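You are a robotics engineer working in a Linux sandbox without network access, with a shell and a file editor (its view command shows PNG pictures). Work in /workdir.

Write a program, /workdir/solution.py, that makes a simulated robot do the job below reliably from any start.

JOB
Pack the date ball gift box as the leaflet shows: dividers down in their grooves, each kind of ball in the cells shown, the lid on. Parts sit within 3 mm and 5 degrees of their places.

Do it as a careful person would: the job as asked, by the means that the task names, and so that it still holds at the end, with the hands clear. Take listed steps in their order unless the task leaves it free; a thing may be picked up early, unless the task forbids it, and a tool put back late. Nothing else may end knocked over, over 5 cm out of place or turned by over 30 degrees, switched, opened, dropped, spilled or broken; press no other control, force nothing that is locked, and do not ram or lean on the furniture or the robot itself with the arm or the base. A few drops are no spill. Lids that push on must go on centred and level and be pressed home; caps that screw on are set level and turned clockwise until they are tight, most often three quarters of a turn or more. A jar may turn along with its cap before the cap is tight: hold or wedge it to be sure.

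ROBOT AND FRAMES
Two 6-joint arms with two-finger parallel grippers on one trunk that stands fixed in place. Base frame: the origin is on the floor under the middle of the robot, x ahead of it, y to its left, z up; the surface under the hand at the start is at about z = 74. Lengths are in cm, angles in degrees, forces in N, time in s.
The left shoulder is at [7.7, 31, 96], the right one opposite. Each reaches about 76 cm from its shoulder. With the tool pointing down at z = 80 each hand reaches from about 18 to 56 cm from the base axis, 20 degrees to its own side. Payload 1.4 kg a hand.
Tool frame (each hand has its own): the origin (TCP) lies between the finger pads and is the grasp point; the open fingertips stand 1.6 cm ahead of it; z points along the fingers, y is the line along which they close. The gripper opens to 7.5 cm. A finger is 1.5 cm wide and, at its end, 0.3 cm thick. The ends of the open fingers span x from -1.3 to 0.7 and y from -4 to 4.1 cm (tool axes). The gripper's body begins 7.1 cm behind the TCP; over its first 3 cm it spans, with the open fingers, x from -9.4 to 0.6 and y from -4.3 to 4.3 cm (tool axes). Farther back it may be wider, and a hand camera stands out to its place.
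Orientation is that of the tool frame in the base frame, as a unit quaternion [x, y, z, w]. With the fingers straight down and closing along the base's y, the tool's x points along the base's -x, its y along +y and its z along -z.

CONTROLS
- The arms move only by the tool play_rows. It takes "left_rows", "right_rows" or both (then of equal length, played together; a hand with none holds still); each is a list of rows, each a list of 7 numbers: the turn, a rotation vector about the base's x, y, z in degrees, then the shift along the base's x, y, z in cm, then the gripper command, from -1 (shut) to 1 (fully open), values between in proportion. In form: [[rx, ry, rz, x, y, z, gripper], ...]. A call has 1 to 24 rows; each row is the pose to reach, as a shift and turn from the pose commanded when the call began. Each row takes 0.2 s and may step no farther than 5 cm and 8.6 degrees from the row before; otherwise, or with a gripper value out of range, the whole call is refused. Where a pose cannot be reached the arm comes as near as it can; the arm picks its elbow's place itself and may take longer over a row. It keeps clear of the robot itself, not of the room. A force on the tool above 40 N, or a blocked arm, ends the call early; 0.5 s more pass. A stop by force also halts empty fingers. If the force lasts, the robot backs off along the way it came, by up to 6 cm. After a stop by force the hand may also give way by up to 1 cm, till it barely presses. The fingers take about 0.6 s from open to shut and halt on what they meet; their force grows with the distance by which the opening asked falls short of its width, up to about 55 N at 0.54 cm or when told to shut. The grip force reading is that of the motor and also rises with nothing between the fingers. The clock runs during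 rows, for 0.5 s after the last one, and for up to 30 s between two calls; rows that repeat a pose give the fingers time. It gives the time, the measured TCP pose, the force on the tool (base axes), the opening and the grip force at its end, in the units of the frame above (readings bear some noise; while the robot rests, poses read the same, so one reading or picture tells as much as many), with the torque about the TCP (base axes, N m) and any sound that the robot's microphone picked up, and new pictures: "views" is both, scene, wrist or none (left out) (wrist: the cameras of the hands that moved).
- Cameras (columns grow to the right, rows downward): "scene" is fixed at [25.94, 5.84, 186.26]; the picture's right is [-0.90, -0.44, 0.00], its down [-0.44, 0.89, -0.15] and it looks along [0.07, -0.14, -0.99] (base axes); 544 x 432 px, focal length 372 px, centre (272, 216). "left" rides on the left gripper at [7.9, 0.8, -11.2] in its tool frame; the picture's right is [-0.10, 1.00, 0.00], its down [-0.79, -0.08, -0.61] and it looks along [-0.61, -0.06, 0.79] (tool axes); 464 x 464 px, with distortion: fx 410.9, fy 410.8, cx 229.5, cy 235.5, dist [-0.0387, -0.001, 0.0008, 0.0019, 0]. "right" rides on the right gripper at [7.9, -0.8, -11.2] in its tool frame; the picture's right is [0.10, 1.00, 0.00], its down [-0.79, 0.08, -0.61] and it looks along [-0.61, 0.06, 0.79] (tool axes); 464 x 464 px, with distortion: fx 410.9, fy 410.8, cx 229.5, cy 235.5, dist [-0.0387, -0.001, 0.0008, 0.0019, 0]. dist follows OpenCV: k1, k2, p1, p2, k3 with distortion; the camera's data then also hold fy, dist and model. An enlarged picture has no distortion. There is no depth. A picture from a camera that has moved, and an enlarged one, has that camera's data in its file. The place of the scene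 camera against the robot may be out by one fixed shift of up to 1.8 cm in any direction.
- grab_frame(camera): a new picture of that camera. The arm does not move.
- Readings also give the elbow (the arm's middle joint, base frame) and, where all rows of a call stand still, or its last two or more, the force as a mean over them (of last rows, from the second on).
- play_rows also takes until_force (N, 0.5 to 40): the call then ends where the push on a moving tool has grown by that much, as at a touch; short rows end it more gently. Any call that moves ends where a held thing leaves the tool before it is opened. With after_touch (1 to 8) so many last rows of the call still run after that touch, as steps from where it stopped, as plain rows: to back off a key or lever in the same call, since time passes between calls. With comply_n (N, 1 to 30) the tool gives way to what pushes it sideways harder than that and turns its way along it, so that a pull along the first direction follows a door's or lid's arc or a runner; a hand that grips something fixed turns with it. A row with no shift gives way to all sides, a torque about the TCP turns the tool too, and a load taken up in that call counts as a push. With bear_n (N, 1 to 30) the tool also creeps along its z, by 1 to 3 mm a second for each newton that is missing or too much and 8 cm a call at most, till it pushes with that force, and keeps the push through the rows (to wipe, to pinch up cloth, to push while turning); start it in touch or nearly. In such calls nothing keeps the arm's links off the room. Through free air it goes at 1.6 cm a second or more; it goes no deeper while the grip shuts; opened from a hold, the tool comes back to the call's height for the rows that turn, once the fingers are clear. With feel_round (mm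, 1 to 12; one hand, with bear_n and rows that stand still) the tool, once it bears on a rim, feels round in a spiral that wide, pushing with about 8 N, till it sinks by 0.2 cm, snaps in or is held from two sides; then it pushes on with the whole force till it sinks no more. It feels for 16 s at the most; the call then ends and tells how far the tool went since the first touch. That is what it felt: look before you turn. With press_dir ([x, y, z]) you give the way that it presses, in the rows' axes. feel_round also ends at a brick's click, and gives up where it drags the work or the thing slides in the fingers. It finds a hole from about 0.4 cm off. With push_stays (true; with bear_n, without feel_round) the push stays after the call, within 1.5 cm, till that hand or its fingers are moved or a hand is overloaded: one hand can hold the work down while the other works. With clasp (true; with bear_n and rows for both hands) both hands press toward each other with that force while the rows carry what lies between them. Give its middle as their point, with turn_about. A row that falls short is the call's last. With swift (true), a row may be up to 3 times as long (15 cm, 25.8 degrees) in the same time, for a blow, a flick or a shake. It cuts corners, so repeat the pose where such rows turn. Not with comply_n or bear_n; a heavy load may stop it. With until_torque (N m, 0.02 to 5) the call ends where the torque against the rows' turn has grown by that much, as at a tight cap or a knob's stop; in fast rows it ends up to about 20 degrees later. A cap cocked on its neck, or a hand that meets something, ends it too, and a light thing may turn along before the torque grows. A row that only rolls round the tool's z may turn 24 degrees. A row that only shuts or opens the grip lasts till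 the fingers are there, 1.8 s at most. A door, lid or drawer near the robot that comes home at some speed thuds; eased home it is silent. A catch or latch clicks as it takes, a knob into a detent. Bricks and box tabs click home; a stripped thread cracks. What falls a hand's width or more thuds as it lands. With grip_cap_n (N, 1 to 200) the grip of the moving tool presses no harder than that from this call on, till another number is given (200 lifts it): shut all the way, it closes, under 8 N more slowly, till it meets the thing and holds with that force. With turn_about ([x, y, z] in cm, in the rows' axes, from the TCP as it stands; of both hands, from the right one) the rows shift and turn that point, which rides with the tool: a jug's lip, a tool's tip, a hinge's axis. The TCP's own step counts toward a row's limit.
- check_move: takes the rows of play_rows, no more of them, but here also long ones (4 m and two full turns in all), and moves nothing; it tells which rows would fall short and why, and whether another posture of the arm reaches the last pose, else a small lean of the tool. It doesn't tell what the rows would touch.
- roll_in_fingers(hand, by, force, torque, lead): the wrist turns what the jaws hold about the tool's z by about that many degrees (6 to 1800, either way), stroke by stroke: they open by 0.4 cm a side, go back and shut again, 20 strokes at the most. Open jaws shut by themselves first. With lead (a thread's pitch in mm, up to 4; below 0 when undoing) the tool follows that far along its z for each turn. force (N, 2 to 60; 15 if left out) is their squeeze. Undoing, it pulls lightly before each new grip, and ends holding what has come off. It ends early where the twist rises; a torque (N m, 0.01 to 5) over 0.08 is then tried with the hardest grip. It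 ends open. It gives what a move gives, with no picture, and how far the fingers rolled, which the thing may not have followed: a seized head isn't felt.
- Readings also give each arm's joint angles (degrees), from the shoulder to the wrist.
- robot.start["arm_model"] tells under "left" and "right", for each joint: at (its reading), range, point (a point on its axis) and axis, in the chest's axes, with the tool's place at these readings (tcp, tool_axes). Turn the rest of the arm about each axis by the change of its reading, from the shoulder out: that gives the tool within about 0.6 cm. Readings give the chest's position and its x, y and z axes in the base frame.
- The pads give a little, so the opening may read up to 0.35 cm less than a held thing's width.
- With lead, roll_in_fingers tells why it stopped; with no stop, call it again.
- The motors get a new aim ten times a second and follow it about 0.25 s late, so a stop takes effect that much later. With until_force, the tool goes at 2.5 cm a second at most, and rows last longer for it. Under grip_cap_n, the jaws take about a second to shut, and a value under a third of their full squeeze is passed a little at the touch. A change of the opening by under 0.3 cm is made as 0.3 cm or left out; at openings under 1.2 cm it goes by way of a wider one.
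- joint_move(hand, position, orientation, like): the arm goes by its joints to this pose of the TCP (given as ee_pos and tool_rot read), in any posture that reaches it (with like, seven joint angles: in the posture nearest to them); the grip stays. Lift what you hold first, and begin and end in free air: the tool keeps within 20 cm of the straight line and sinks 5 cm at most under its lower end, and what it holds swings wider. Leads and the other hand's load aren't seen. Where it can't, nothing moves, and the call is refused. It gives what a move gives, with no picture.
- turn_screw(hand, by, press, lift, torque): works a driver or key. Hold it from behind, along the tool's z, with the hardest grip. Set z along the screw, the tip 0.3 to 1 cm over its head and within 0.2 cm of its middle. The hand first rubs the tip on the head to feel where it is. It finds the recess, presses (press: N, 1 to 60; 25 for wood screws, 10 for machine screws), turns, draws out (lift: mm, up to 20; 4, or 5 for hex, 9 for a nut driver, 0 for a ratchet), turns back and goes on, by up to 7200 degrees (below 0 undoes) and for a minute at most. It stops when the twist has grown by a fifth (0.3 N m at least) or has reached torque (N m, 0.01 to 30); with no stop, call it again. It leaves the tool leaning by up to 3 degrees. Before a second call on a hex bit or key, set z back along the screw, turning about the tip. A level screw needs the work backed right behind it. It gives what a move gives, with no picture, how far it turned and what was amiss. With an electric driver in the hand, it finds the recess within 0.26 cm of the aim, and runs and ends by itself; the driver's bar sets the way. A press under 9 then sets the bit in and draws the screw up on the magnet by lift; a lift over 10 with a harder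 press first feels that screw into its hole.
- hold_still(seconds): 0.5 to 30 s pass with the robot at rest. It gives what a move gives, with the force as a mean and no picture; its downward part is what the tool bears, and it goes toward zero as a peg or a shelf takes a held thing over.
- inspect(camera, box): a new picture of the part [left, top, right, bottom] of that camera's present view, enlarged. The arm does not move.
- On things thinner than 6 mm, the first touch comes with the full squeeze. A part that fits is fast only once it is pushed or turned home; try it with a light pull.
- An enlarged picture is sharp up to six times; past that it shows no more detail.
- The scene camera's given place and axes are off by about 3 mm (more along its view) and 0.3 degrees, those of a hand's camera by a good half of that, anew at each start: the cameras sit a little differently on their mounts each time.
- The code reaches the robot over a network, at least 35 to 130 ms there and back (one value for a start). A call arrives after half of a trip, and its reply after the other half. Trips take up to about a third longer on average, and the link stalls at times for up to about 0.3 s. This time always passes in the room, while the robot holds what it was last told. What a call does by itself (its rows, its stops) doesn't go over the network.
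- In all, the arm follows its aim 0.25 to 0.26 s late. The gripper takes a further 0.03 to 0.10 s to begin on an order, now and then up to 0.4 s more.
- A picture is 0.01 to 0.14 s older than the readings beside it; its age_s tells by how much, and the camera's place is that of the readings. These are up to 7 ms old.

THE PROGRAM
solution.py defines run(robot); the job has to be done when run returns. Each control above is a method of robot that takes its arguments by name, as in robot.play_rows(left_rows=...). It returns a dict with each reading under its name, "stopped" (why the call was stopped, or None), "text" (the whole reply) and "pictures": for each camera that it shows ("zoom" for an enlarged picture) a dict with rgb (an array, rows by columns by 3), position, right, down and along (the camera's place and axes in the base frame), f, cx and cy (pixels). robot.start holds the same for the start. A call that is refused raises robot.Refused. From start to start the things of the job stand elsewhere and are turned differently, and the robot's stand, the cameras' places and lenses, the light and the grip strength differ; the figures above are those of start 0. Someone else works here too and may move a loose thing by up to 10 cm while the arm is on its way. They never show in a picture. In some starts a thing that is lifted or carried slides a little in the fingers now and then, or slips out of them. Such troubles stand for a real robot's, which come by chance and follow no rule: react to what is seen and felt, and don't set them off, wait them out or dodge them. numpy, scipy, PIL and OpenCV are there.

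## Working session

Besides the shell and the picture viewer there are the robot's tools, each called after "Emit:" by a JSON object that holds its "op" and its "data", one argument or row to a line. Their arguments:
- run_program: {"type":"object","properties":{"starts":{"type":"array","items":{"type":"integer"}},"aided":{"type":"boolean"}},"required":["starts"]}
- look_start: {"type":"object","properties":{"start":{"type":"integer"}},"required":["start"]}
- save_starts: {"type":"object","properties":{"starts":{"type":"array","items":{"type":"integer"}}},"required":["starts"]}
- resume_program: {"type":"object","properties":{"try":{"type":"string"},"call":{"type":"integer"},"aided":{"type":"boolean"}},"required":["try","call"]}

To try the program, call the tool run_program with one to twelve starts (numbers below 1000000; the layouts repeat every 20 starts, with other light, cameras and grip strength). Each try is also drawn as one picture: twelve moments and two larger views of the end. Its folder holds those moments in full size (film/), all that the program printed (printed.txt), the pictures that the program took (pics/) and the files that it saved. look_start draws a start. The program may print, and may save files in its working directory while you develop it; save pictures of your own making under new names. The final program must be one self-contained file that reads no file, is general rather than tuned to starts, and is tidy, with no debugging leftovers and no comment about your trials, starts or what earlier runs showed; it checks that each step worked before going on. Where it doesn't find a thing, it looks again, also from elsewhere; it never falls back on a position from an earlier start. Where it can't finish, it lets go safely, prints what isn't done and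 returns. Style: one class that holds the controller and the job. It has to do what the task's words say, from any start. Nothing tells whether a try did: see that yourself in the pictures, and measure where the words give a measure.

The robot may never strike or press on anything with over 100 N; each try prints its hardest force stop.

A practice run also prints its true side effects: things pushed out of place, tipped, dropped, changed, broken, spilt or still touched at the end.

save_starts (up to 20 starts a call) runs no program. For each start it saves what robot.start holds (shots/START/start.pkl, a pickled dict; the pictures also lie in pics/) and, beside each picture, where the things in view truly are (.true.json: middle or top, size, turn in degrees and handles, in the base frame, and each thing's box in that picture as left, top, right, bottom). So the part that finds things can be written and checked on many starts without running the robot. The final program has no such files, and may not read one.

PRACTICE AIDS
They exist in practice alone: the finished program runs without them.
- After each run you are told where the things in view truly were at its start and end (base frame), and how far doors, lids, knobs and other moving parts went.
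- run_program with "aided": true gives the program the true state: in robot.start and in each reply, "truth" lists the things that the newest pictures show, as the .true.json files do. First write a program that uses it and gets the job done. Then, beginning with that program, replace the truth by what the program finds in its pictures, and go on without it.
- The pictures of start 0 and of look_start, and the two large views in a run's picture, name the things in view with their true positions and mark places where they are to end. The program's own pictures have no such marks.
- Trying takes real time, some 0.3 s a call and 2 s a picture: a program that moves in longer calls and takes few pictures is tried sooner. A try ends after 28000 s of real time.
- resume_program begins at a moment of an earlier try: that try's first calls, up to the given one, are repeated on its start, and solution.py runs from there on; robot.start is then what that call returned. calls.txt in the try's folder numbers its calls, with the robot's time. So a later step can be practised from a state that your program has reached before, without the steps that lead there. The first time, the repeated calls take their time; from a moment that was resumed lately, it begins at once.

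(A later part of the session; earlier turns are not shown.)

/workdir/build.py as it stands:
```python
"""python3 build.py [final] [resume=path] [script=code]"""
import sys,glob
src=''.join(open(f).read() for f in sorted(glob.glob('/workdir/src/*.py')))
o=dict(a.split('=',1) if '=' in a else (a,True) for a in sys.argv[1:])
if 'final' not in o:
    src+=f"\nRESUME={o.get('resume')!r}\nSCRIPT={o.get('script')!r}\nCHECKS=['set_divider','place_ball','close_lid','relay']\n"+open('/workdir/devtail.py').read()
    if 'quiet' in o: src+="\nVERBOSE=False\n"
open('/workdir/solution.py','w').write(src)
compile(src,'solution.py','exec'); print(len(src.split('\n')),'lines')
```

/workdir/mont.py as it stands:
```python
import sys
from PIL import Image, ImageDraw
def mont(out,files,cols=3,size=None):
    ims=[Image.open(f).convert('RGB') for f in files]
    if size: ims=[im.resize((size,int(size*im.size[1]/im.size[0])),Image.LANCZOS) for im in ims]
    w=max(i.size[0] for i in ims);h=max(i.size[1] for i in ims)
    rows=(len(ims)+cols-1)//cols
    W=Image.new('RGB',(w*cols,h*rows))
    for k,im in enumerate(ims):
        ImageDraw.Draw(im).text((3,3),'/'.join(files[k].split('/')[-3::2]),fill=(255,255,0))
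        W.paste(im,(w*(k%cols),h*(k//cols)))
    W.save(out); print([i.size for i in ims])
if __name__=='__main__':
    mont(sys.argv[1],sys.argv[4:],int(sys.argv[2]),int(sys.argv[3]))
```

Emit:
{"op": "run_program", "data": {
  "starts": [212,213,214,215,216,217,218,219,320,321,322,323]
}}

```text
start 212: the program ran to its end; ended at 1238 s after 782 calls; force stops 0; side effects: none; picture: runs/051_start212/film.png
truly, at the start (base frame, cm): wooden gift box middle [33.1, -8.6, 75.5], turned -91.0 degrees; long divider middle [38.0, -32.3, 76.3], turned -3.0 degrees; short divider middle [37.9, -35.4, 76.3], turned -3.0 degrees; short divider middle [37.7, -38.5, 76.3], turned -3.0 degrees; short divider middle [37.5, -41.6, 76.3], turned -3.0 degrees; short divider middle [37.3, -44.7, 76.3], turned -3.0 degrees; short divider middle [37.1, -47.8, 76.3], turned -3.0 degrees; coconut ball middle [38.2, 26.3, 76.0], turned 96.0 degrees; plain date ball middle [31.5, 15.4, 76.0], turned 130.0 degrees; sesame ball middle [25.3, 29.2, 76.0], turned 115.0 degrees; pistachio ball middle [44.1, 25.6, 76.0], turned -165.0 degrees; coconut ball middle [37.2, 19.9, 76.0], turned -77.0 degrees; plain date ball middle [43.9, 20.2, 76.0], turned 88.0 degrees; sesame ball middle [25.6, 20.4, 76.0], turned 110.0 degrees; coconut ball middle [38.3, 14.4, 76.0], turned -8.0 degrees; plain date ball middle [44.3, 14.2, 76.0], turned -83.0 degrees
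truly, at the end (base frame, cm): wooden gift box middle [32.1, -9.3, 75.5], turned -90.0 degrees; long divider middle [32.0, -9.3, 75.9], turned 90.0 degrees; short divider middle [32.1, -18.4, 75.9], turned 0.0 degrees; short divider middle [32.1, -13.9, 75.9], turned 0.0 degrees; short divider middle [32.1, -9.3, 75.9], turned 0.0 degrees; short divider middle [32.1, -4.7, 75.9], turned 0.0 degrees; short divider middle [32.1, -0.1, 75.9], turned 0.0 degrees; coconut ball middle [29.7, -6.9, 76.4], turned 47.0 degrees; plain date ball middle [34.2, -2.2, 76.4], turned 112.0 degrees; sesame ball middle [29.6, -16.1, 76.4], turned 127.0 degrees; pistachio ball middle [34.3, -11.6, 76.4], turned 150.0 degrees; coconut ball middle [34.4, -16.0, 76.4], turned -122.0 degrees; plain date ball middle [29.7, -11.7, 76.4], turned 41.0 degrees; sesame ball middle [29.7, 2.1, 76.4], turned 99.0 degrees; pistachio ball middle [29.8, -20.8, 76.4], turned -88.0 degrees; coconut ball middle [34.5, 2.3, 76.4], turned -27.0 degrees

start 213: the program ran to its end; ended at 969 s after 640 calls; force stops 0; side effects: none; picture: runs/051_start213/film.png
truly, at the start (base frame, cm): wooden gift box middle [42.1, -1.3, 75.5], turned -90.0 degrees; long divider middle [44.8, -21.2, 76.3], turned 4.0 degrees; short divider middle [45.0, -24.3, 76.3], turned 4.0 degrees; short divider middle [45.2, -27.4, 76.3], turned 4.0 degrees; short divider middle [45.4, -30.5, 76.3], turned 4.0 degrees; short divider middle [45.6, -33.6, 76.3], turned 4.0 degrees; short divider middle [45.8, -36.7, 76.3], turned 4.0 degrees; coconut ball middle [51.2, 35.6, 76.0], turned 100.0 degrees; plain date ball middle [57.0, 36.5, 76.0], turned 84.0 degrees; sesame ball middle [39.4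, 44.9, 75.6], turned -13.0 degrees; pistachio ball middle [42.1, 36.1, 76.0], turned -6.0 degrees; coconut ball middle [44.9, 43.6, 75.6], turned -76.0 degrees; plain date ball middle [53.0, 43.1, 75.7], turned -18.0 degrees; sesame ball middle [34.5, 28.1, 76.0], turned 38.0 degrees; pistachio ball middle [43.7, 31.1, 76.0], turned 8.0 degrees; coconut ball middle [48.3, 24.4, 76.0], turned -8.0 degrees
truly, at the end (base frame, cm): wooden gift box middle [41.2, -1.8, 75.5], turned -90.0 degrees; long divider middle [41.1, -1.8, 75.9], turned 90.0 degrees; short divider middle [41.1, -11.0, 75.9], turned 0.0 degrees; short divider middle [41.1, -6.5, 75.9], turned 0.0 degrees; short divider middle [41.1, -1.9, 75.9], turned 0.0 degrees; short divider middle [41.1, 2.7, 75.9], turned 0.0 degrees; short divider middle [41.2, 7.4, 75.9], turned 0.0 degrees; coconut ball middle [43.4, -8.6, 76.4], turned 46.0 degrees; plain date ball middle [43.4, -13.3, 76.4], turned 72.0 degrees; sesame ball middle [38.9, 9.7, 76.4], turned -86.0 degrees; pistachio ball middle [38.8, -13.4, 76.4], turned -67.0 degrees; coconut ball middle [38.7, 0.5, 76.4], turned 146.0 degrees; plain date ball middle [38.7, -4.2, 76.4], turned -155.0 degrees; sesame ball middle [43.5, 0.3, 76.4], turned 2.0 degrees; pistachio ball middle [43.3, -4.1, 76.4], turned -35.0 degrees; coconut ball middle [43.4, 9.7, 76.4], turned 3.0 degrees

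start 214: the program ran to its end; ended at 998 s after 662 calls; force stops 0; side effects: none; picture: runs/051_start214/film.png
truly, at the start (base frame, cm): wooden gift box middle [37.6, 0.5, 75.5], turned -88.0 degrees; long divider middle [41.2, -20.2, 76.3], turned -3.0 degrees; short divider middle [41.1, -23.3, 76.3], turned -3.0 degrees; short divider middle [40.9, -26.4, 76.3], turned -3.0 degrees; short divider middle [40.8, -29.5, 76.3], turned -3.0 degrees; short divider middle [40.6, -32.6, 76.3], turned -3.0 degrees; short divider middle [40.5, -35.7, 76.3], turned -3.0 degrees; coconut ball middle [43.2, 36.3, 76.0], turned 96.0 degrees; plain date ball middle [35.6, 44.2, 75.6], turned -76.0 degrees; sesame ball middle [48.5, 44.6, 75.6], turned 3.0 degrees; pistachio ball middle [42.3, 44.2, 75.6], turned 139.0 degrees; coconut ball middle [43.4, 30.6, 76.0], turned -127.0 degrees; plain date ball middle [50.4, 38.0, 76.0], turned 77.0 degrees; sesame ball middle [30.6, 30.4, 76.0], turned 110.0 degrees; pistachio ball middle [28.0, 44.5, 75.6], turned -175.0 degrees; coconut ball middle [51.6, 29.8, 76.0], turned -160.0 degrees
truly, at the end (base frame, cm): wooden gift box middle [36.8, 0.1, 75.5], turned -88.0 degrees; long divider middle [36.8, 0.1, 75.9], turned 92.0 degrees; short divider middle [37.2, -9.2, 75.9], turned 2.0 degrees; short divider middle [37.0, -4.5, 75.9], turned 2.0 degrees; short divider middle [36.8, 0.1, 75.9], turned 3.0 degrees; short divider middle [36.6, 4.7, 75.9], turned 2.0 degrees; short divider middle [36.4, 9.3, 75.9], turned 3.0 degrees; coconut ball middle [39.3, -6.6, 76.4], turned 40.0 degrees; plain date ball middle [39.6, -11.2, 76.4], turned 178.0 degrees; sesame ball middle [34.8, -6.9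, 76.4], turned -94.0 degrees; pistachio ball middle [35.0, -11.3, 76.4], turned 19.0 degrees; coconut ball middle [38.6, 11.7, 76.4], turned -156.0 degrees; plain date ball middle [34.5, -2.3, 76.4], turned 65.0 degrees; sesame ball middle [33.9, 11.6, 76.4], turned 79.0 degrees; pistachio ball middle [34.3, 7.0, 76.4], turned 99.0 degrees; coconut ball middle [34.4, 2.3, 76.4], turned 158.0 degrees

start 215: the program ran to its end; ended at 1125 s after 737 calls; force stops 0; side effects: none; picture: runs/051_start215/film.png
truly, at the start (base frame, cm): wooden gift box middle [34.6, -10.8, 75.5], turned -90.0 degrees; long divider middle [34.5, -32.7, 76.3], turned -10.0 degrees; short divider middle [34.0, -35.8, 76.3], turned -10.0 degrees; short divider middle [33.5, -38.8, 76.3], turned -10.0 degrees; short divider middle [32.9, -41.9, 76.3], turned -10.0 degrees; short divider middle [32.4, -44.9, 76.3], turned -10.0 degrees; short divider middle [31.8, -48.0, 76.3], turned -10.0 degrees; coconut ball middle [31.8, 27.7, 76.0], turned -58.0 degrees; plain date ball middle [38.7, 28.5, 76.0], turned 163.0 degrees; sesame ball middle [23.5, 26.5, 76.0], turned -130.0 degrees; pistachio ball middle [31.0, 34.7, 75.6], turned 148.0 degrees; coconut ball middle [38.2, 22.3, 76.0], turned -5.0 degrees; plain date ball middle [43.9, 20.2, 76.0], turned 87.0 degrees; sesame ball middle [25.6, 20.4, 76.0], turned 110.0 degrees; pistachio ball middle [32.3, 20.7, 76.0], turned -67.0 degrees; coconut ball middle [38.3, 14.4, 76.0], turned -8.0 degrees
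truly, at the end (base frame, cm): wooden gift box middle [33.5, -11.2, 75.5], turned -90.0 degrees; long divider middle [33.5, -11.2, 75.9], turned 90.0 degrees; short divider middle [33.5, -20.4, 75.9], turned 0.0 degrees; short divider middle [33.5, -15.8, 75.9], turned 0.0 degrees; short divider middle [33.5, -11.2, 75.9], turned 0.0 degrees; short divider middle [33.5, -6.6, 75.9], turned 0.0 degrees; short divider middle [33.5, -2.0, 75.9], turned 0.0 degrees; coconut ball middle [31.3, -8.7, 76.4], turned -64.0 degrees; plain date ball middle [31.2, -13.3, 76.4], turned 43.0 degrees; sesame ball middle [31.3, -18.0, 76.4], turned -90.0 degrees; pistachio ball middle [31.2, -22.5, 76.4], turned 28.0 degrees; coconut ball middle [35.8, -18.1, 76.4], turned -52.0 degrees; plain date ball middle [36.0, -22.6, 76.4], turned 50.0 degrees; sesame ball middle [31.3, 0.2, 76.4], turned 119.0 degrees; pistachio ball middle [31.1, -4.2, 76.4], turned -99.0 degrees; coconut ball middle [35.9, 0.1, 76.4], turned -25.0 degrees

start 216: the program ran to its end; ended at 1560 s after 960 calls; force stops 0; side effects: none; picture: runs/051_start216/film.png
truly, at the start (base frame, cm): wooden gift box middle [45.9, -14.5, 75.5], turned -93.0 degrees; long divider middle [42.2, -35.1, 76.3], turned 1.0 degrees; short divider middle [42.2, -38.2, 76.3], turned 1.0 degrees; short divider middle [42.2, -41.3, 76.3], turned 1.0 degrees; short divider middle [42.3, -44.4, 76.3], turned 1.0 degrees; short divider middle [42.3, -47.5, 76.3], turned 1.0 degrees; short divider middle [42.4, -50.6, 76.3], turned 1.0 degrees; coconut ball middle [55.3, 29.0, 75.6], turned 172.0 degrees; plain date ball middle [41.7, 28.8, 75.6], turned 68.0 degrees; sesame ball middle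 [36.4, 19.1, 76.0], turned 125.0 degrees; pistachio ball middle [54.7, 21.3, 76.0], turned 61.0 degrees; coconut ball middle [47.0, 29.8, 75.6], turned -89.0 degrees; plain date ball middle [49.0, 14.9, 76.0], turned -28.0 degrees; sesame ball middle [32.7, 29.9, 75.6], turned -169.0 degrees; pistachio ball middle [43.3, 22.0, 76.0], turned -127.0 degrees; coconut ball middle [48.3, 9.4, 76.0], turned -8.0 degrees
truly, at the end (base frame, cm): wooden gift box middle [44.4, -14.6, 75.5], turned -92.0 degrees; long divider middle [44.5, -14.6, 75.9], turned 88.0 degrees; short divider middle [44.2, -23.8, 75.9], turned -2.0 degrees; short divider middle [44.3, -19.2, 75.9], turned -1.0 degrees; short divider middle [44.4, -14.6, 75.9], turned -2.0 degrees; short divider middle [44.6, -10.0, 75.9], turned -2.0 degrees; short divider middle [44.7, -5.5, 75.9], turned -2.0 degrees; coconut ball middle [42.3, -12.0, 76.4], turned -159.0 degrees; plain date ball middle [41.9, -16.8, 76.4], turned -57.0 degrees; sesame ball middle [42.3, -3.0, 76.4], turned 100.0 degrees; pistachio ball middle [42.2, -7.6, 76.4], turned 27.0 degrees; coconut ball middle [46.6, -22.0, 76.4], turned 151.0 degrees; plain date ball middle [46.4, -26.2, 76.4], turned -97.0 degrees; sesame ball middle [41.9, -21.4, 76.4], turned 70.0 degrees; pistachio ball middle [41.7, -26.1, 76.4], turned -168.0 degrees; coconut ball middle [47.0, -3.3, 76.4], turned -21.0 degrees

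start 217: the program ran to its end; ended at 1163 s after 732 calls; force stops 0; side effects: none; picture: runs/051_start217/film.png
truly, at the start (base frame, cm): wooden gift box middle [39.2, -11.5, 75.5], turned -97.0 degrees; long divider middle [40.0, -32.5, 76.3], turned 6.0 degrees; short divider middle [40.3, -35.5, 76.3], turned 6.0 degrees; short divider middle [40.6, -38.6, 76.3], turned 6.0 degrees; short divider middle [40.9, -41.7, 76.3], turned 6.0 degrees; short divider middle [41.2, -44.8, 76.3], turned 6.0 degrees; short divider middle [41.5, -47.9, 76.3], turned 6.0 degrees; coconut ball middle [48.3, 34.8, 75.6], turned 66.0 degrees; plain date ball middle [48.6, 26.7, 76.0], turned 48.0 degrees; sesame ball middle [30.6, 26.6, 76.0], turned -72.0 degrees; pistachio ball middle [42.1, 28.1, 76.0], turned 92.0 degrees; coconut ball middle [44.5, 20.3, 76.0], turned 165.0 degrees; plain date ball middle [51.9, 21.3, 76.0], turned -87.0 degrees; sesame ball middle [50.2, 14.4, 76.0], turned 92.0 degrees; pistachio ball middle [36.9, 26.0, 76.0], turned -76.0 degrees; coconut ball middle [31.2, 33.7, 75.6], turned -161.0 degrees
truly, at the end (base frame, cm): wooden gift box middle [38.6, -11.8, 75.5], turned -97.0 degrees; long divider middle [38.5, -11.8, 75.9], turned 83.0 degrees; short divider middle [37.4, -20.9, 75.9], turned -7.0 degrees; short divider middle [38.0, -16.3, 75.9], turned -7.0 degrees; short divider middle [38.5, -11.7, 75.9], turned -6.0 degrees; short divider middle [39.1, -7.2, 75.9], turned -7.0 degrees; short divider middle [39.6, -2.7, 75.9], turned -7.0 degrees; coconut ball middle [36.5, -9.2, 76.4], turned -40.0 degrees; plain date ball middle [39.4, -23.5, 76.4], turned -29.0 degrees; sesame ball middle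 [37.6, -0.1, 76.4], turned -80.0 degrees; pistachio ball middle [37.0, -4.6, 76.4], turned 104.0 degrees; coconut ball middle [42.3, -0.6, 76.4], turned 139.0 degrees; plain date ball middle [36.0, -13.7, 76.4], turned -89.0 degrees; sesame ball middle [35.3, -18.3, 76.4], turned 53.0 degrees; pistachio ball middle [40.5, -14.3, 76.4], turned -118.0 degrees; coconut ball middle [40.0, -18.9, 76.4], turned 57.0 degrees

start 218: the program ran to its end; ended at 1053 s after 698 calls; force stops 0; side effects: none; picture: runs/051_start218/film.png
truly, at the start (base frame, cm): wooden gift box middle [36.7, -14.6, 75.5], turned -90.0 degrees; long divider middle [34.3, -37.5, 76.3], turned -7.0 degrees; short divider middle [33.9, -40.5, 76.3], turned -7.0 degrees; short divider middle [33.5, -43.6, 76.3], turned -7.0 degrees; short divider middle [33.2, -46.7, 76.3], turned -7.0 degrees; short divider middle [32.8, -49.8, 76.3], turned -7.0 degrees; short divider middle [32.4, -52.9, 76.3], turned -7.0 degrees; coconut ball middle [38.7, 15.3, 76.0], turned -113.0 degrees; plain date ball middle [45.6, 18.2, 76.0], turned 107.0 degrees; sesame ball middle [37.7, 23.8, 76.0], turned -52.0 degrees; pistachio ball middle [23.9, 23.1, 76.0], turned -8.0 degrees; coconut ball middle [27.6, 29.9, 75.6], turned 125.0 degrees; plain date ball middle [45.6, 29.6, 75.6], turned -54.0 degrees; sesame ball middle [25.6, 15.4, 76.0], turned 110.0 degrees; pistachio ball middle [32.3, 15.7, 76.0], turned -67.0 degrees; coconut ball middle [38.3, 9.4, 76.0], turned -8.0 degrees
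truly, at the end (base frame, cm): wooden gift box middle [35.9, -14.8, 75.5], turned -90.0 degrees; long divider middle [35.8, -14.8, 75.9], turned 90.0 degrees; short divider middle [35.8, -24.0, 75.9], turned 0.0 degrees; short divider middle [35.8, -19.4, 75.9], turned 1.0 degrees; short divider middle [35.8, -14.8, 75.9], turned 1.0 degrees; short divider middle [35.8, -10.2, 75.9], turned 0.0 degrees; short divider middle [35.8, -5.6, 75.9], turned 0.0 degrees; coconut ball middle [38.2, -21.6, 76.4], turned -157.0 degrees; plain date ball middle [38.1, -26.4, 76.4], turned -11.0 degrees; sesame ball middle [33.6, -21.8, 76.4], turned -41.0 degrees; pistachio ball middle [33.6, -26.4, 76.4], turned -87.0 degrees; coconut ball middle [33.4, -12.4, 76.4], turned 144.0 degrees; plain date ball middle [33.5, -17.3, 76.4], turned -50.0 degrees; sesame ball middle [33.4, -3.2, 76.4], turned 142.0 degrees; pistachio ball middle [33.5, -8.0, 76.4], turned -77.0 degrees; coconut ball middle [38.1, -3.2, 76.4], turned -20.0 degrees

start 219: the program ran to its end; ended at 1129 s after 723 calls; force stops 0; side effects: none; picture: runs/051_start219/film.png
truly, at the start (base frame, cm): wooden gift box middle [31.5, 6.9, 75.5], turned -83.0 degrees; long divider middle [35.4, -16.5, 76.3], turned 0.0 degrees; short divider middle [35.4, -19.6, 76.3], turned 0.0 degrees; short divider middle [35.3, -22.7, 76.3], turned 0.0 degrees; short divider middle [35.3, -25.8, 76.3], turned 0.0 degrees; short divider middle [35.3, -28.9, 76.3], turned 0.0 degrees; short divider middle [35.3, -32.0, 76.3], turned 0.0 degrees; coconut ball middle [38.2, 41.3, 76.0], turned 96.0 degrees; plain date ball middle [47.0, 37.4, 76.0], turned 170.0 degrees; sesame ball middle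 [25.6, 41.6, 76.0], turned -72.0 degrees; pistachio ball middle [32.2, 49.9, 75.6], turned 68.0 degrees; coconut ball middle [43.3, 44.7, 76.0], turned -95.0 degrees; plain date ball middle [37.9, 49.7, 75.6], turned 98.0 degrees; sesame ball middle [25.6, 35.4, 76.0], turned 110.0 degrees; pistachio ball middle [32.3, 35.7, 76.0], turned -67.0 degrees; coconut ball middle [38.9, 32.4, 76.0], turned 106.0 degrees
truly, at the end (base frame, cm): wooden gift box middle [31.0, 6.2, 75.5], turned -82.0 degrees; long divider middle [31.0, 6.2, 75.9], turned 98.0 degrees; short divider middle [32.3, -2.9, 75.9], turned 8.0 degrees; short divider middle [31.6, 1.7, 75.9], turned 8.0 degrees; short divider middle [31.0, 6.3, 75.9], turned 8.0 degrees; short divider middle [30.3, 10.8, 75.9], turned 8.0 degrees; short divider middle [29.7, 15.3, 75.9], turned 8.0 degrees; coconut ball middle [34.3, -0.2, 76.4], turned 26.0 degrees; plain date ball middle [29.2, 3.6, 76.4], turned 109.0 degrees; sesame ball middle [29.6, -0.8, 76.4], turned -164.0 degrees; pistachio ball middle [30.3, -5.5, 76.4], turned -30.0 degrees; coconut ball middle [28.3, 8.2, 76.4], turned -72.0 degrees; plain date ball middle [34.8, -4.7, 76.4], turned -4.0 degrees; sesame ball middle [27.3, 17.1, 76.4], turned 53.0 degrees; pistachio ball middle [27.7, 12.8, 76.4], turned -121.0 degrees; coconut ball middle [31.7, 17.8, 76.4], turned 72.0 degrees
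Stopped: the lid is not down in its place. Not done: the lid.

start 320: the program ran to its end; ended at 1146 s after 712 calls; force stops 0; side effects: none; picture: runs/051_start320/film.png
truly, at the start (base frame, cm): wooden gift box middle [42.3, -14.3, 75.5], turned -84.0 degrees; long divider middle [42.2, -37.5, 76.3], turned -4.0 degrees; short divider middle [42.0, -40.6, 76.3], turned -4.0 degrees; short divider middle [41.7, -43.7, 76.3], turned -4.0 degrees; short divider middle [41.5, -46.8, 76.3], turned -4.0 degrees; short divider middle [41.3, -49.9, 76.3], turned -4.0 degrees; short divider middle [41.0, -53.0, 76.3], turned -4.0 degrees; coconut ball middle [54.0, 23.8, 76.0], turned -134.0 degrees; plain date ball middle [57.1, 18.1, 76.0], turned 174.0 degrees; sesame ball middle [35.6, 21.6, 76.0], turned -72.0 degrees; pistachio ball middle [42.1, 21.1, 76.0], turned -6.0 degrees; coconut ball middle [54.9, 29.7, 75.6], turned 33.0 degrees; plain date ball middle [40.9, 29.7, 75.6], turned 136.0 degrees; sesame ball middle [35.6, 15.4, 76.0], turned 110.0 degrees; pistachio ball middle [42.3, 15.7, 76.0], turned -67.0 degrees; coconut ball middle [42.5, 10.2, 76.0], turned -76.0 degrees
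truly, at the end (base frame, cm): wooden gift box middle [41.6, -14.5, 75.5], turned -84.0 degrees; long divider middle [41.6, -14.5, 75.9], turned 95.0 degrees; short divider middle [42.5, -23.7, 75.9], turned 6.0 degrees; short divider middle [42.1, -19.1, 75.9], turned 6.0 degrees; short divider middle [41.6, -14.5, 75.9], turned 6.0 degrees; short divider middle [41.2, -9.9, 75.9], turned 6.0 degrees; short divider middle [40.7, -5.4, 75.9], turned 6.0 degrees; coconut ball middle [39.1, -12.6, 76.4], turned -134.0 degrees; plain date ball middle [39.6, -17.0, 76.4], turned 88.0 degrees; sesame ball middle [40.1, -21.5, 76.4], turned -119.0 degrees; pistachio ball middle [40.4, -26.1, 76.4], turned -73.0 degrees; coconut ball middle [44.5, -21.1, 76.4], turned 21.0 degrees; plain date ball middle [45.0, -25.8, 76.4], turned 101.0 degrees; sesame ball middle [38.2, -3.2, 76.4], turned 90.0 degrees; pistachio ball middle [44.1, -16.6, 76.4], turned -98.0 degrees; coconut ball middle [42.7, -3.0, 76.4], turned -88.0 degrees

start 321: the program ran to its end; ended at 1168 s after 734 calls; force stops 0; side effects: none; picture: runs/051_start321/film.png
truly, at the start (base frame, cm): wooden gift box middle [32.6, -3.3, 75.5], turned -93.0 degrees; long divider middle [33.5, -26.8, 76.3], turned 10.0 degrees; short divider middle [34.0, -29.9, 76.3], turned 10.0 degrees; short divider middle [34.6, -32.9, 76.3], turned 10.0 degrees; short divider middle [35.1, -36.0, 76.3], turned 10.0 degrees; short divider middle [35.6, -39.0, 76.3], turned 10.0 degrees; short divider middle [36.1, -42.1, 76.3], turned 10.0 degrees; coconut ball middle [38.2, 31.3, 76.0], turned 96.0 degrees; plain date ball middle [43.6, 31.7, 76.0], turned 48.0 degrees; sesame ball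 middle [23.0, 19.9, 76.0], turned 1.0 degrees; pistachio ball middle [32.1, 31.1, 76.0], turned -6.0 degrees; coconut ball middle [38.4, 25.6, 76.0], turned -127.0 degrees; plain date ball middle [43.9, 25.2, 76.0], turned 88.0 degrees; sesame ball middle [25.6, 25.4, 76.0], turned 110.0 degrees; pistachio ball middle [23.9, 30.8, 76.0], turned 11.0 degrees; coconut ball middle [40.8, 39.6, 75.6], turned -179.0 degrees
truly, at the end (base frame, cm): wooden gift box middle [32.0, -3.9, 75.5], turned -92.0 degrees; long divider middle [32.0, -3.8, 75.9], turned 88.0 degrees; short divider middle [31.6, -13.0, 75.9], turned -2.0 degrees; short divider middle [31.8, -8.4, 75.9], turned -2.0 degrees; short divider middle [32.0, -3.9, 75.9], turned -2.0 degrees; short divider middle [32.2, 0.8, 75.9], turned -2.0 degrees; short divider middle [32.3, 5.3, 75.9], turned -2.0 degrees; coconut ball middle [34.1, -10.8, 76.4], turned 39.0 degrees; plain date ball middle [29.6, -6.0, 76.4], turned 21.0 degrees; sesame ball middle [29.4, -10.6, 76.4], turned 152.0 degrees; pistachio ball middle [34.1, -6.1, 76.4], turned -29.0 degrees; coconut ball middle [34.9, 7.4, 76.4], turned -154.0 degrees; plain date ball middle [34.5, 2.9, 76.4], turned 54.0 degrees; sesame ball middle [34.4, -1.6, 76.4], turned 123.0 degrees; pistachio ball middle [30.0, 3.2, 76.4], turned -39.0 degrees; coconut ball middle [29.8, -1.5, 76.4], turned 66.0 degrees

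start 322: the program ran to its end; ended at 1007 s after 682 calls; force stops 0; side effects: none; picture: runs/051_start322/film.png
truly, at the start (base frame, cm): wooden gift box middle [38.0, 0.7, 75.5], turned -94.0 degrees; long divider middle [43.4, -20.3, 76.3], turned -5.0 degrees; short divider middle [43.2, -23.4, 76.3], turned -5.0 degrees; short divider middle [42.9, -26.4, 76.3], turned -5.0 degrees; short divider middle [42.6, -29.5, 76.3], turned -5.0 degrees; short divider middle [42.4, -32.6, 76.3], turned -5.0 degrees; short divider middle [42.1, -35.7, 76.3], turned -5.0 degrees; coconut ball middle [50.5, 31.6, 76.0], turned 30.0 degrees; plain date ball middle [44.1, 44.8, 75.6], turned -95.0 degrees; sesame ball middle [35.6, 44.9, 75.6], turned 163.0 degrees; pistachio ball middle [36.9, 38.8, 76.0], turned -106.0 degrees; coconut ball middle [48.4, 37.2, 76.0], turned 90.0 degrees; plain date ball middle [28.7, 38.2, 76.0], turned 142.0 degrees; sesame ball middle [30.6, 30.4, 76.0], turned 110.0 degrees; pistachio ball middle [37.3, 30.7, 76.0], turned -67.0 degrees; coconut ball middle [43.3, 24.4, 76.0], turned -8.0 degrees
truly, at the end (base frame, cm): wooden gift box middle [37.0, 0.1, 75.5], turned -93.0 degrees; long divider middle [37.0, 0.1, 75.9], turned 87.0 degrees; short divider middle [36.5, -9.1, 75.9], turned -2.0 degrees; short divider middle [36.7, -4.5, 75.9], turned -3.0 degrees; short divider middle [36.9, 0.1, 75.9], turned -2.0 degrees; short divider middle [37.1, 4.7, 75.9], turned -3.0 degrees; short divider middle [37.4, 9.3, 75.9], turned -3.0 degrees; coconut ball middle [38.9, -6.9, 76.4], turned -19.0 degrees; plain date ball middle [39.5, 7.0, 76.4], turned -180.0 degrees; sesame ball middle [34.4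, -6.5, 76.4], turned 71.0 degrees; pistachio ball middle [34.2, -11.3, 76.4], turned 122.0 degrees; coconut ball middle [34.8, 2.6, 76.4], turned 24.0 degrees; plain date ball middle [34.6, -1.9, 76.4], turned 58.0 degrees; sesame ball middle [35.1, 11.7, 76.4], turned 78.0 degrees; pistachio ball middle [35.0, 7.0, 76.4], turned -105.0 degrees; coconut ball middle [39.7, 11.5, 76.4], turned -12.0 degrees

start 323: the program ran to its end; ended at 1113 s after 693 calls; force stops 0; side effects: none; picture: runs/051_start323/film.png
truly, at the start (base frame, cm): wooden gift box middle [43.1, -8.7, 75.5], turned -93.0 degrees; long divider middle [40.8, -32.7, 76.3], turned 8.0 degrees; short divider middle [41.2, -35.8, 76.3], turned 8.0 degrees; short divider middle [41.6, -38.8, 76.3], turned 8.0 degrees; short divider middle [42.1, -41.9, 76.3], turned 8.0 degrees; short divider middle [42.5, -45.0, 76.3], turned 8.0 degrees; short divider middle [42.9, -48.1, 76.3], turned 8.0 degrees; coconut ball middle [48.2, 26.3, 76.0], turned 96.0 degrees; plain date ball middle [55.3, 27.5, 76.0], turned 76.0 degrees; sesame ball middle [35.6, 26.6, 76.0], turned -72.0 degrees; pistachio ball middle [52.2, 14.7, 76.0], turned 150.0 degrees; coconut ball middle [42.1, 34.1, 75.6], turned 12.0 degrees; plain date ball middle [43.2, 27.8, 76.0], turned -93.0 degrees; sesame ball middle [35.6, 20.4, 76.0], turned 110.0 degrees; pistachio ball middle [52.8, 33.9, 75.6], turned -124.0 degrees; coconut ball middle [36.0, 34.3, 75.6], turned 107.0 degrees
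truly, at the end (base frame, cm): wooden gift box middle [42.0, -9.0, 75.5], turned -93.0 degrees; long divider middle [42.1, -9.0, 75.9], turned 87.0 degrees; short divider middle [41.5, -18.2, 75.9], turned -3.0 degrees; short divider middle [41.8, -13.6, 75.9], turned -3.0 degrees; short divider middle [42.0, -9.0, 75.9], turned -3.0 degrees; short divider middle [42.3, -4.4, 75.9], turned -3.0 degrees; short divider middle [42.6, 0.2, 75.9], turned -3.0 degrees; coconut ball middle [44.9, 2.5, 76.4], turned 64.0 degrees; plain date ball middle [39.5, -11.1, 76.4], turned 57.0 degrees; sesame ball middle [39.3, -15.6, 76.4], turned -108.0 degrees; pistachio ball middle [40.0, -1.9, 76.4], turned 126.0 degrees; coconut ball middle [39.8, -6.5, 76.4], turned -106.0 degrees; plain date ball middle [43.9, -20.7, 76.4], turned -116.0 degrees; sesame ball middle [40.3, 2.7, 76.4], turned 89.0 degrees; pistachio ball middle [39.0, -20.5, 76.4], turned 116.0 degrees; coconut ball middle [43.9, -15.9, 76.4], turned 1.0 degrees
```

```bash
cd /workdir; cp solution.py final_051.py; cp -r src src_bak_051; ls runs/051_start219/pics/*.png | tail -22 | xargs -n1 basename | tr '\n' ' '; tail -5 runs/051_start219/calls.txt; ls runs/051_start219/film
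```

```text
725_zoom.png 729_left.png 730_right.png 732_left.png 734_left.png 737_left.png 740_left.png 741_zoom.png 745_left.png 746_right.png 749_left.png 751_left.png 754_left.png 755_zoom.png 757_left.png 758_zoom.png 762_left.png 763_right.png 765_left.png 767_left.png 770_left.png 773_left.png 719 1119.2 s play_rows
720 1121.2 s play_rows
721 1122.5 s play_rows
722 1127.9 s play_rows
723 1129.3 s play_rows
00_0s.png
01_42s.png
02_82s.png
03_123s.png
04_171s.png
05_241s.png
06_384s.png
07_545s.png
08_712s.png
09_832s.png
10_975s.png
11_1129s.png
```

View /workdir/runs/051_start219/film.png

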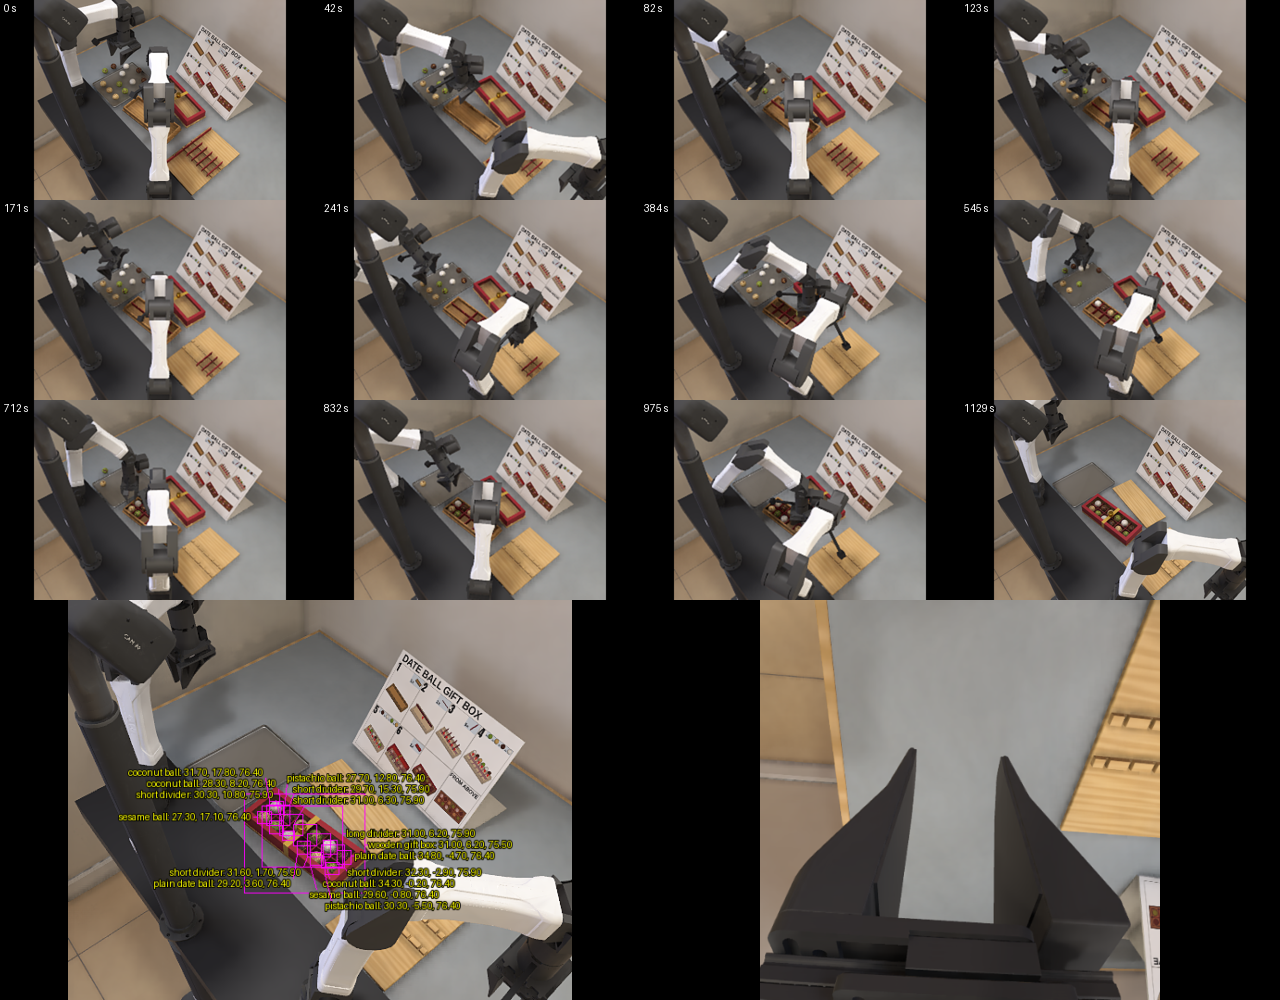

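```bash
cd /workdir/runs/051_start219/pics; python3 ../../../mont.py ../../../v/m2.png 3 464 729_left.png 730_right.png 758_zoom.png 762_left.png 763_right.png 755_zoom.png
```

```text
[(464, 464), (464, 464), (464, 464), (464, 464), (464, 464), (464, 464)]
```

View /workdir/v/m2.png

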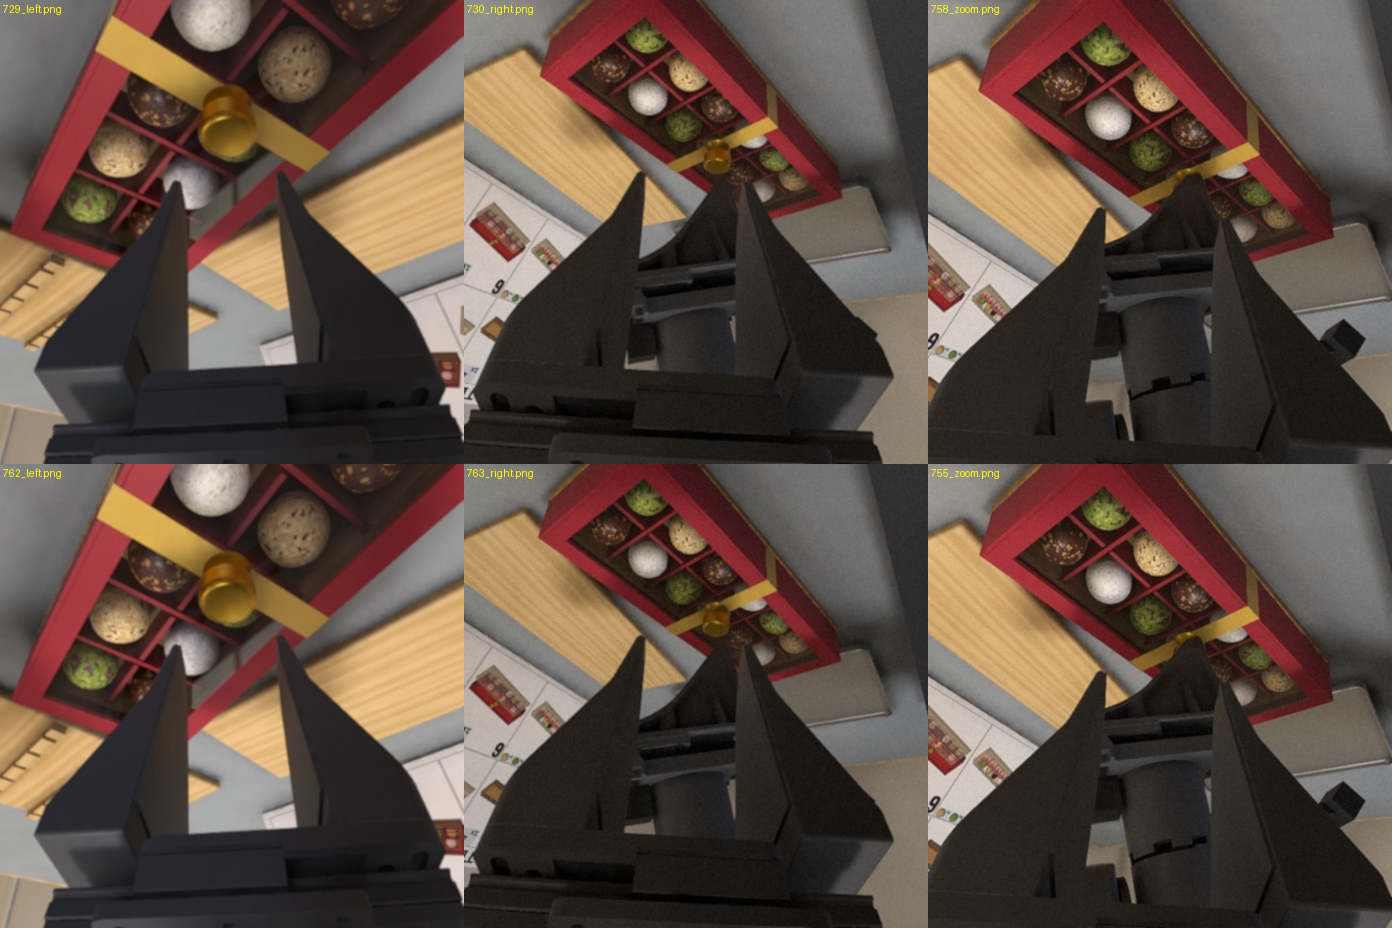

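```bash
cd /workdir; python3 build.py
```

```text
1749 lines
```

Emit:
{"op": "run_program", "data": {
  "starts": [219],
  "aided": true
}}

```text
start 219: the program ran to its end; ended at 1102 s after 717 calls; force stops 0; side effects: none; picture: runs/052_start219/film.png
truly, at the start (base frame, cm): wooden gift box middle [31.5, 6.9, 75.5], turned -83.0 degrees; long divider middle [35.4, -16.5, 76.3], turned 0.0 degrees; short divider middle [35.4, -19.6, 76.3], turned 0.0 degrees; short divider middle [35.3, -22.7, 76.3], turned 0.0 degrees; short divider middle [35.3, -25.8, 76.3], turned 0.0 degrees; short divider middle [35.3, -28.9, 76.3], turned 0.0 degrees; short divider middle [35.3, -32.0, 76.3], turned 0.0 degrees; coconut ball middle [38.2, 41.3, 76.0], turned 96.0 degrees; plain date ball middle [47.0, 37.4, 76.0], turned 170.0 degrees; sesame ball middle [25.6, 41.6, 76.0], turned -72.0 degrees; pistachio ball middle [32.2, 49.9, 75.6], turned 68.0 degrees; coconut ball middle [43.3, 44.7, 76.0], turned -95.0 degrees; plain date ball middle [37.9, 49.7, 75.6], turned 98.0 degrees; sesame ball middle [25.6, 35.4, 76.0], turned 110.0 degrees; pistachio ball middle [32.3, 35.7, 76.0], turned -67.0 degrees; coconut ball middle [38.9, 32.4, 76.0], turned 106.0 degrees
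truly, at the end (base frame, cm): wooden gift box middle [30.8, 6.0, 75.5], turned -81.0 degrees; long divider middle [30.7, 6.0, 75.9], turned 99.0 degrees; short divider middle [32.2, -3.1, 75.9], turned 9.0 degrees; short divider middle [31.4, 1.4, 75.9], turned 9.0 degrees; short divider middle [30.7, 6.0, 75.9], turned 9.0 degrees; short divider middle [30.0, 10.6, 75.9], turned 9.0 degrees; short divider middle [29.3, 15.1, 75.9], turned 9.0 degrees; coconut ball middle [34.1, -0.5, 76.4], turned 24.0 degrees; plain date ball middle [28.8, 3.4, 76.4], turned 109.0 degrees; sesame ball middle [29.5, -1.2, 76.4], turned -179.0 degrees; pistachio ball middle [30.1, -5.7, 76.4], turned -46.0 degrees; coconut ball middle [28.1, 8.0, 76.4], turned -75.0 degrees; plain date ball middle [34.9, -5.2, 76.4], turned -5.0 degrees; sesame ball middle [26.8, 17.1, 76.4], turned 54.0 degrees; pistachio ball middle [27.3, 12.6, 76.4], turned -121.0 degrees; coconut ball middle [31.2, 17.7, 76.4], turned 75.0 degrees
cpu 84 calls 717
```

```bash
cd /workdir; python3 summ.py 052 | tail -c 300; awk '/== close_lid/,0' runs/052_start219/dev.txt | grep -vE "^  [lr] c|^align" | tail -32 | cut -c1-170
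```

```text
!2) 298:B3l0(29 0.17) 327:B0l0(35 0.11/0.07) 362:B1l0(26 0.22) 388:B4l0(34 0.04/0.07) 422:B2l-14(22 0.06) 444:B5l7(30 0.20/0.30) 474:B7l0(25 0.23/0.21) 499:B6l-14(50 0.87/0.88 0.16/0.13) 549:B10l-7(32 0.13/0.11) 581:B11l7(31 0.12/0.13) 612:B8l0(25 0.09/0.11) 637:B9l0(25 0.07/0.04) 662:LID(55 p2 2N)
 fit352 c665 0.0s lid:80/0.38 l=0.38[-0.39  1.07 -0.06  0.55 -0.08 -0.11]
 fit353 c665 0.0s lid:78/0.38 l=0.38[0.1  0.06 0.02 0.01 0.   0.05]
 fit354 c665 0.0s lid:177/0.75 l=0.75[-0.02  0.06 -0.01  0.02  0.01  0.01]
 fit355 c667 0.0s lid:64/0.61 l=0.61[ 0.48 -0.44  0.18  0.07 -0.32 -0.15]
 fit356 c669 0.0s lid:42/0.58 l=0.58[-0.15 -0.57  0.   -0.04 -0.01 -0.04]
 fit357 c674 0.1s box:49/0.96 sho:1/0.33 r=0.94[-0.5   0.15 -0.03  0.13  0.26 -0.05]
 fit358 c674 0.1s box:160/0.96 sho:0/0.00 r=0.93[-0.11  0.12 -0.01  0.04  0.06  0.  ]
 fit359 c674 0.1s box:33/0.77 sho:3/1.00 r=0.76[-0.5   0.02  0.03  0.22  0.62 -0.11]
 fit360 c674 0.1s box:119/0.88 sho:2/0.67 r=0.85[-0.18  0.19 -0.06  0.04  0.04  0.05]
 fit361 c674 0.1s box:24/0.40 sho:0/0.00 r=0.44[-0.65  0.55 -3.14 -0.38  0.21  0.03]
 fit362 c674 0.1s box:115/0.56 sho:0/0.00 r=0.55[-0.   -0.14 -0.22 -0.05  0.06 -0.05]
 fit363 c674 0.0s box:156/0.93 sho:0/0.00 r=0.90[-0.01 -0.01 -0.01 -0.    0.   -0.  ]
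 fit364 c677 0.2s box:194/0.76 lid:134/0.79 l=0.57[-0.1   0.21  0.28  0.09 -0.11 -0.24] r=0.80[-0.05 -0.16 -0.07 -0.08  0.04  0.03]
 fit365 c685 0.1s box:183/0.92 lid:125/0.71 l=0.60[ 0.14 -0.04 -0.08 -0.03 -0.04 -0.09] r=0.83[ 0.05  0.08  0.04  0.06 -0.03 -0.01]
 fit366 c689 0.1s box:188/0.94 lid:127/0.72 l=0.60[-0.03 -0.18 -0.2  -0.09 -0.1   0.01] r=0.86[-0.01 -0.11  0.02 -0.01  0.03 -0.02]
 fit367 c692 0.1s box:184/0.80 lid:127/0.72 l=0.59[ 0.01  0.26 -0.03  0.01 -0.01 -0.05] r=0.75[-0.04  0.16 -0.02  0.04 -0.    0.04]
 fit368 c696 0.1s box:184/0.83 lid:129/0.72 l=0.60[-0.02  0.09 -0.05 -0.01  0.01 -0.02] r=0.77[ 0.03  0.03  0.03  0.01 -0.   -0.01]
 fit369 c699 0.1s box:73/0.51 lid:117/0.84 l=0.56[ 0.08 -0.08  0.28  0.09  0.06  0.14] r=0.63[ 0.04  0.08  0.06  0.01 -0.02  0.01]
enter [-0.09  0.11 -0.64 -0.15  0.1   0.07 -0.09  0.14 -0.94 -0.15  0.13 -0.23] True
 fit370 c702 0.1s box:63/0.55 lid:113/0.85 l=0.55[ 0.   -0.22  0.05 -0.01  0.05  0.04] r=0.68[ 0.06 -0.2  -0.01 -0.05 -0.01 -0.05]
enter [-0.11  0.12 -1.13 -0.14  0.1  -0.27 -0.12  0.14 -1.44 -0.14  0.12 -0.58] True
press [-0.11  0.12  1.07 -0.14  0.1   1.93 -0.12  0.14  0.76 -0.14  0.12  1.62]
bear 2 [ 3.4 -2.4 -1.7] [-0.28 -0.04  0.02  0.02 -0.03 -0.22]
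bear 2 [1.5 0.5 1.7] [-0.07 -0.25  0.01 -0.1  -0.05 -0.2 ]
 fit371 c706 0.1s box:42/0.55 lid:91/0.70 l=0.49[ 0.02 -0.17  0.16  0.08  0.03 -0.04] r=0.60[ 0.11 -0.2   0.1  -0.09 -0.   -0.05]
press [-0.1   0.12  0.01 -0.18  0.12  0.04 -0.1   0.15  0.1  -0.18  0.15  0.13]
bear 2 [-3.1  3.7  5.1] [-0.11 -0.1   0.04 -0.    0.02  0.32]
 fit372 c709 0.1s box:48/0.64 lid:90/0.70 l=0.47[ 0.01 -0.22 -0.19 -0.08 -0.07  0.08] r=0.64[-0.13 -0.08 -0.05 -0.02  0.03  0.04]
press [-0.12  0.1  -0.01 -0.15  0.1  -0.   -0.12  0.11  0.08 -0.15  0.11  0.09]
bear 0 [-1.1 -0.1 -1.2] [-0.08 -0.13  0.05  0.05 -0.04  0.17]
 fit373 c714 0.2s box:39/0.51 lid:118/0.65 l=0.47[-0.27  0.64  0.09  0.02  0.04 -0.31] r=0.62[-0.24  0.14 -0.01  0.05  0.05  0.04]
seat [-0.11  0.08  0.02 -0.13  0.08 -0.1  -0.11  0.09  0.07 -0.13  0.09 -0.05]
```

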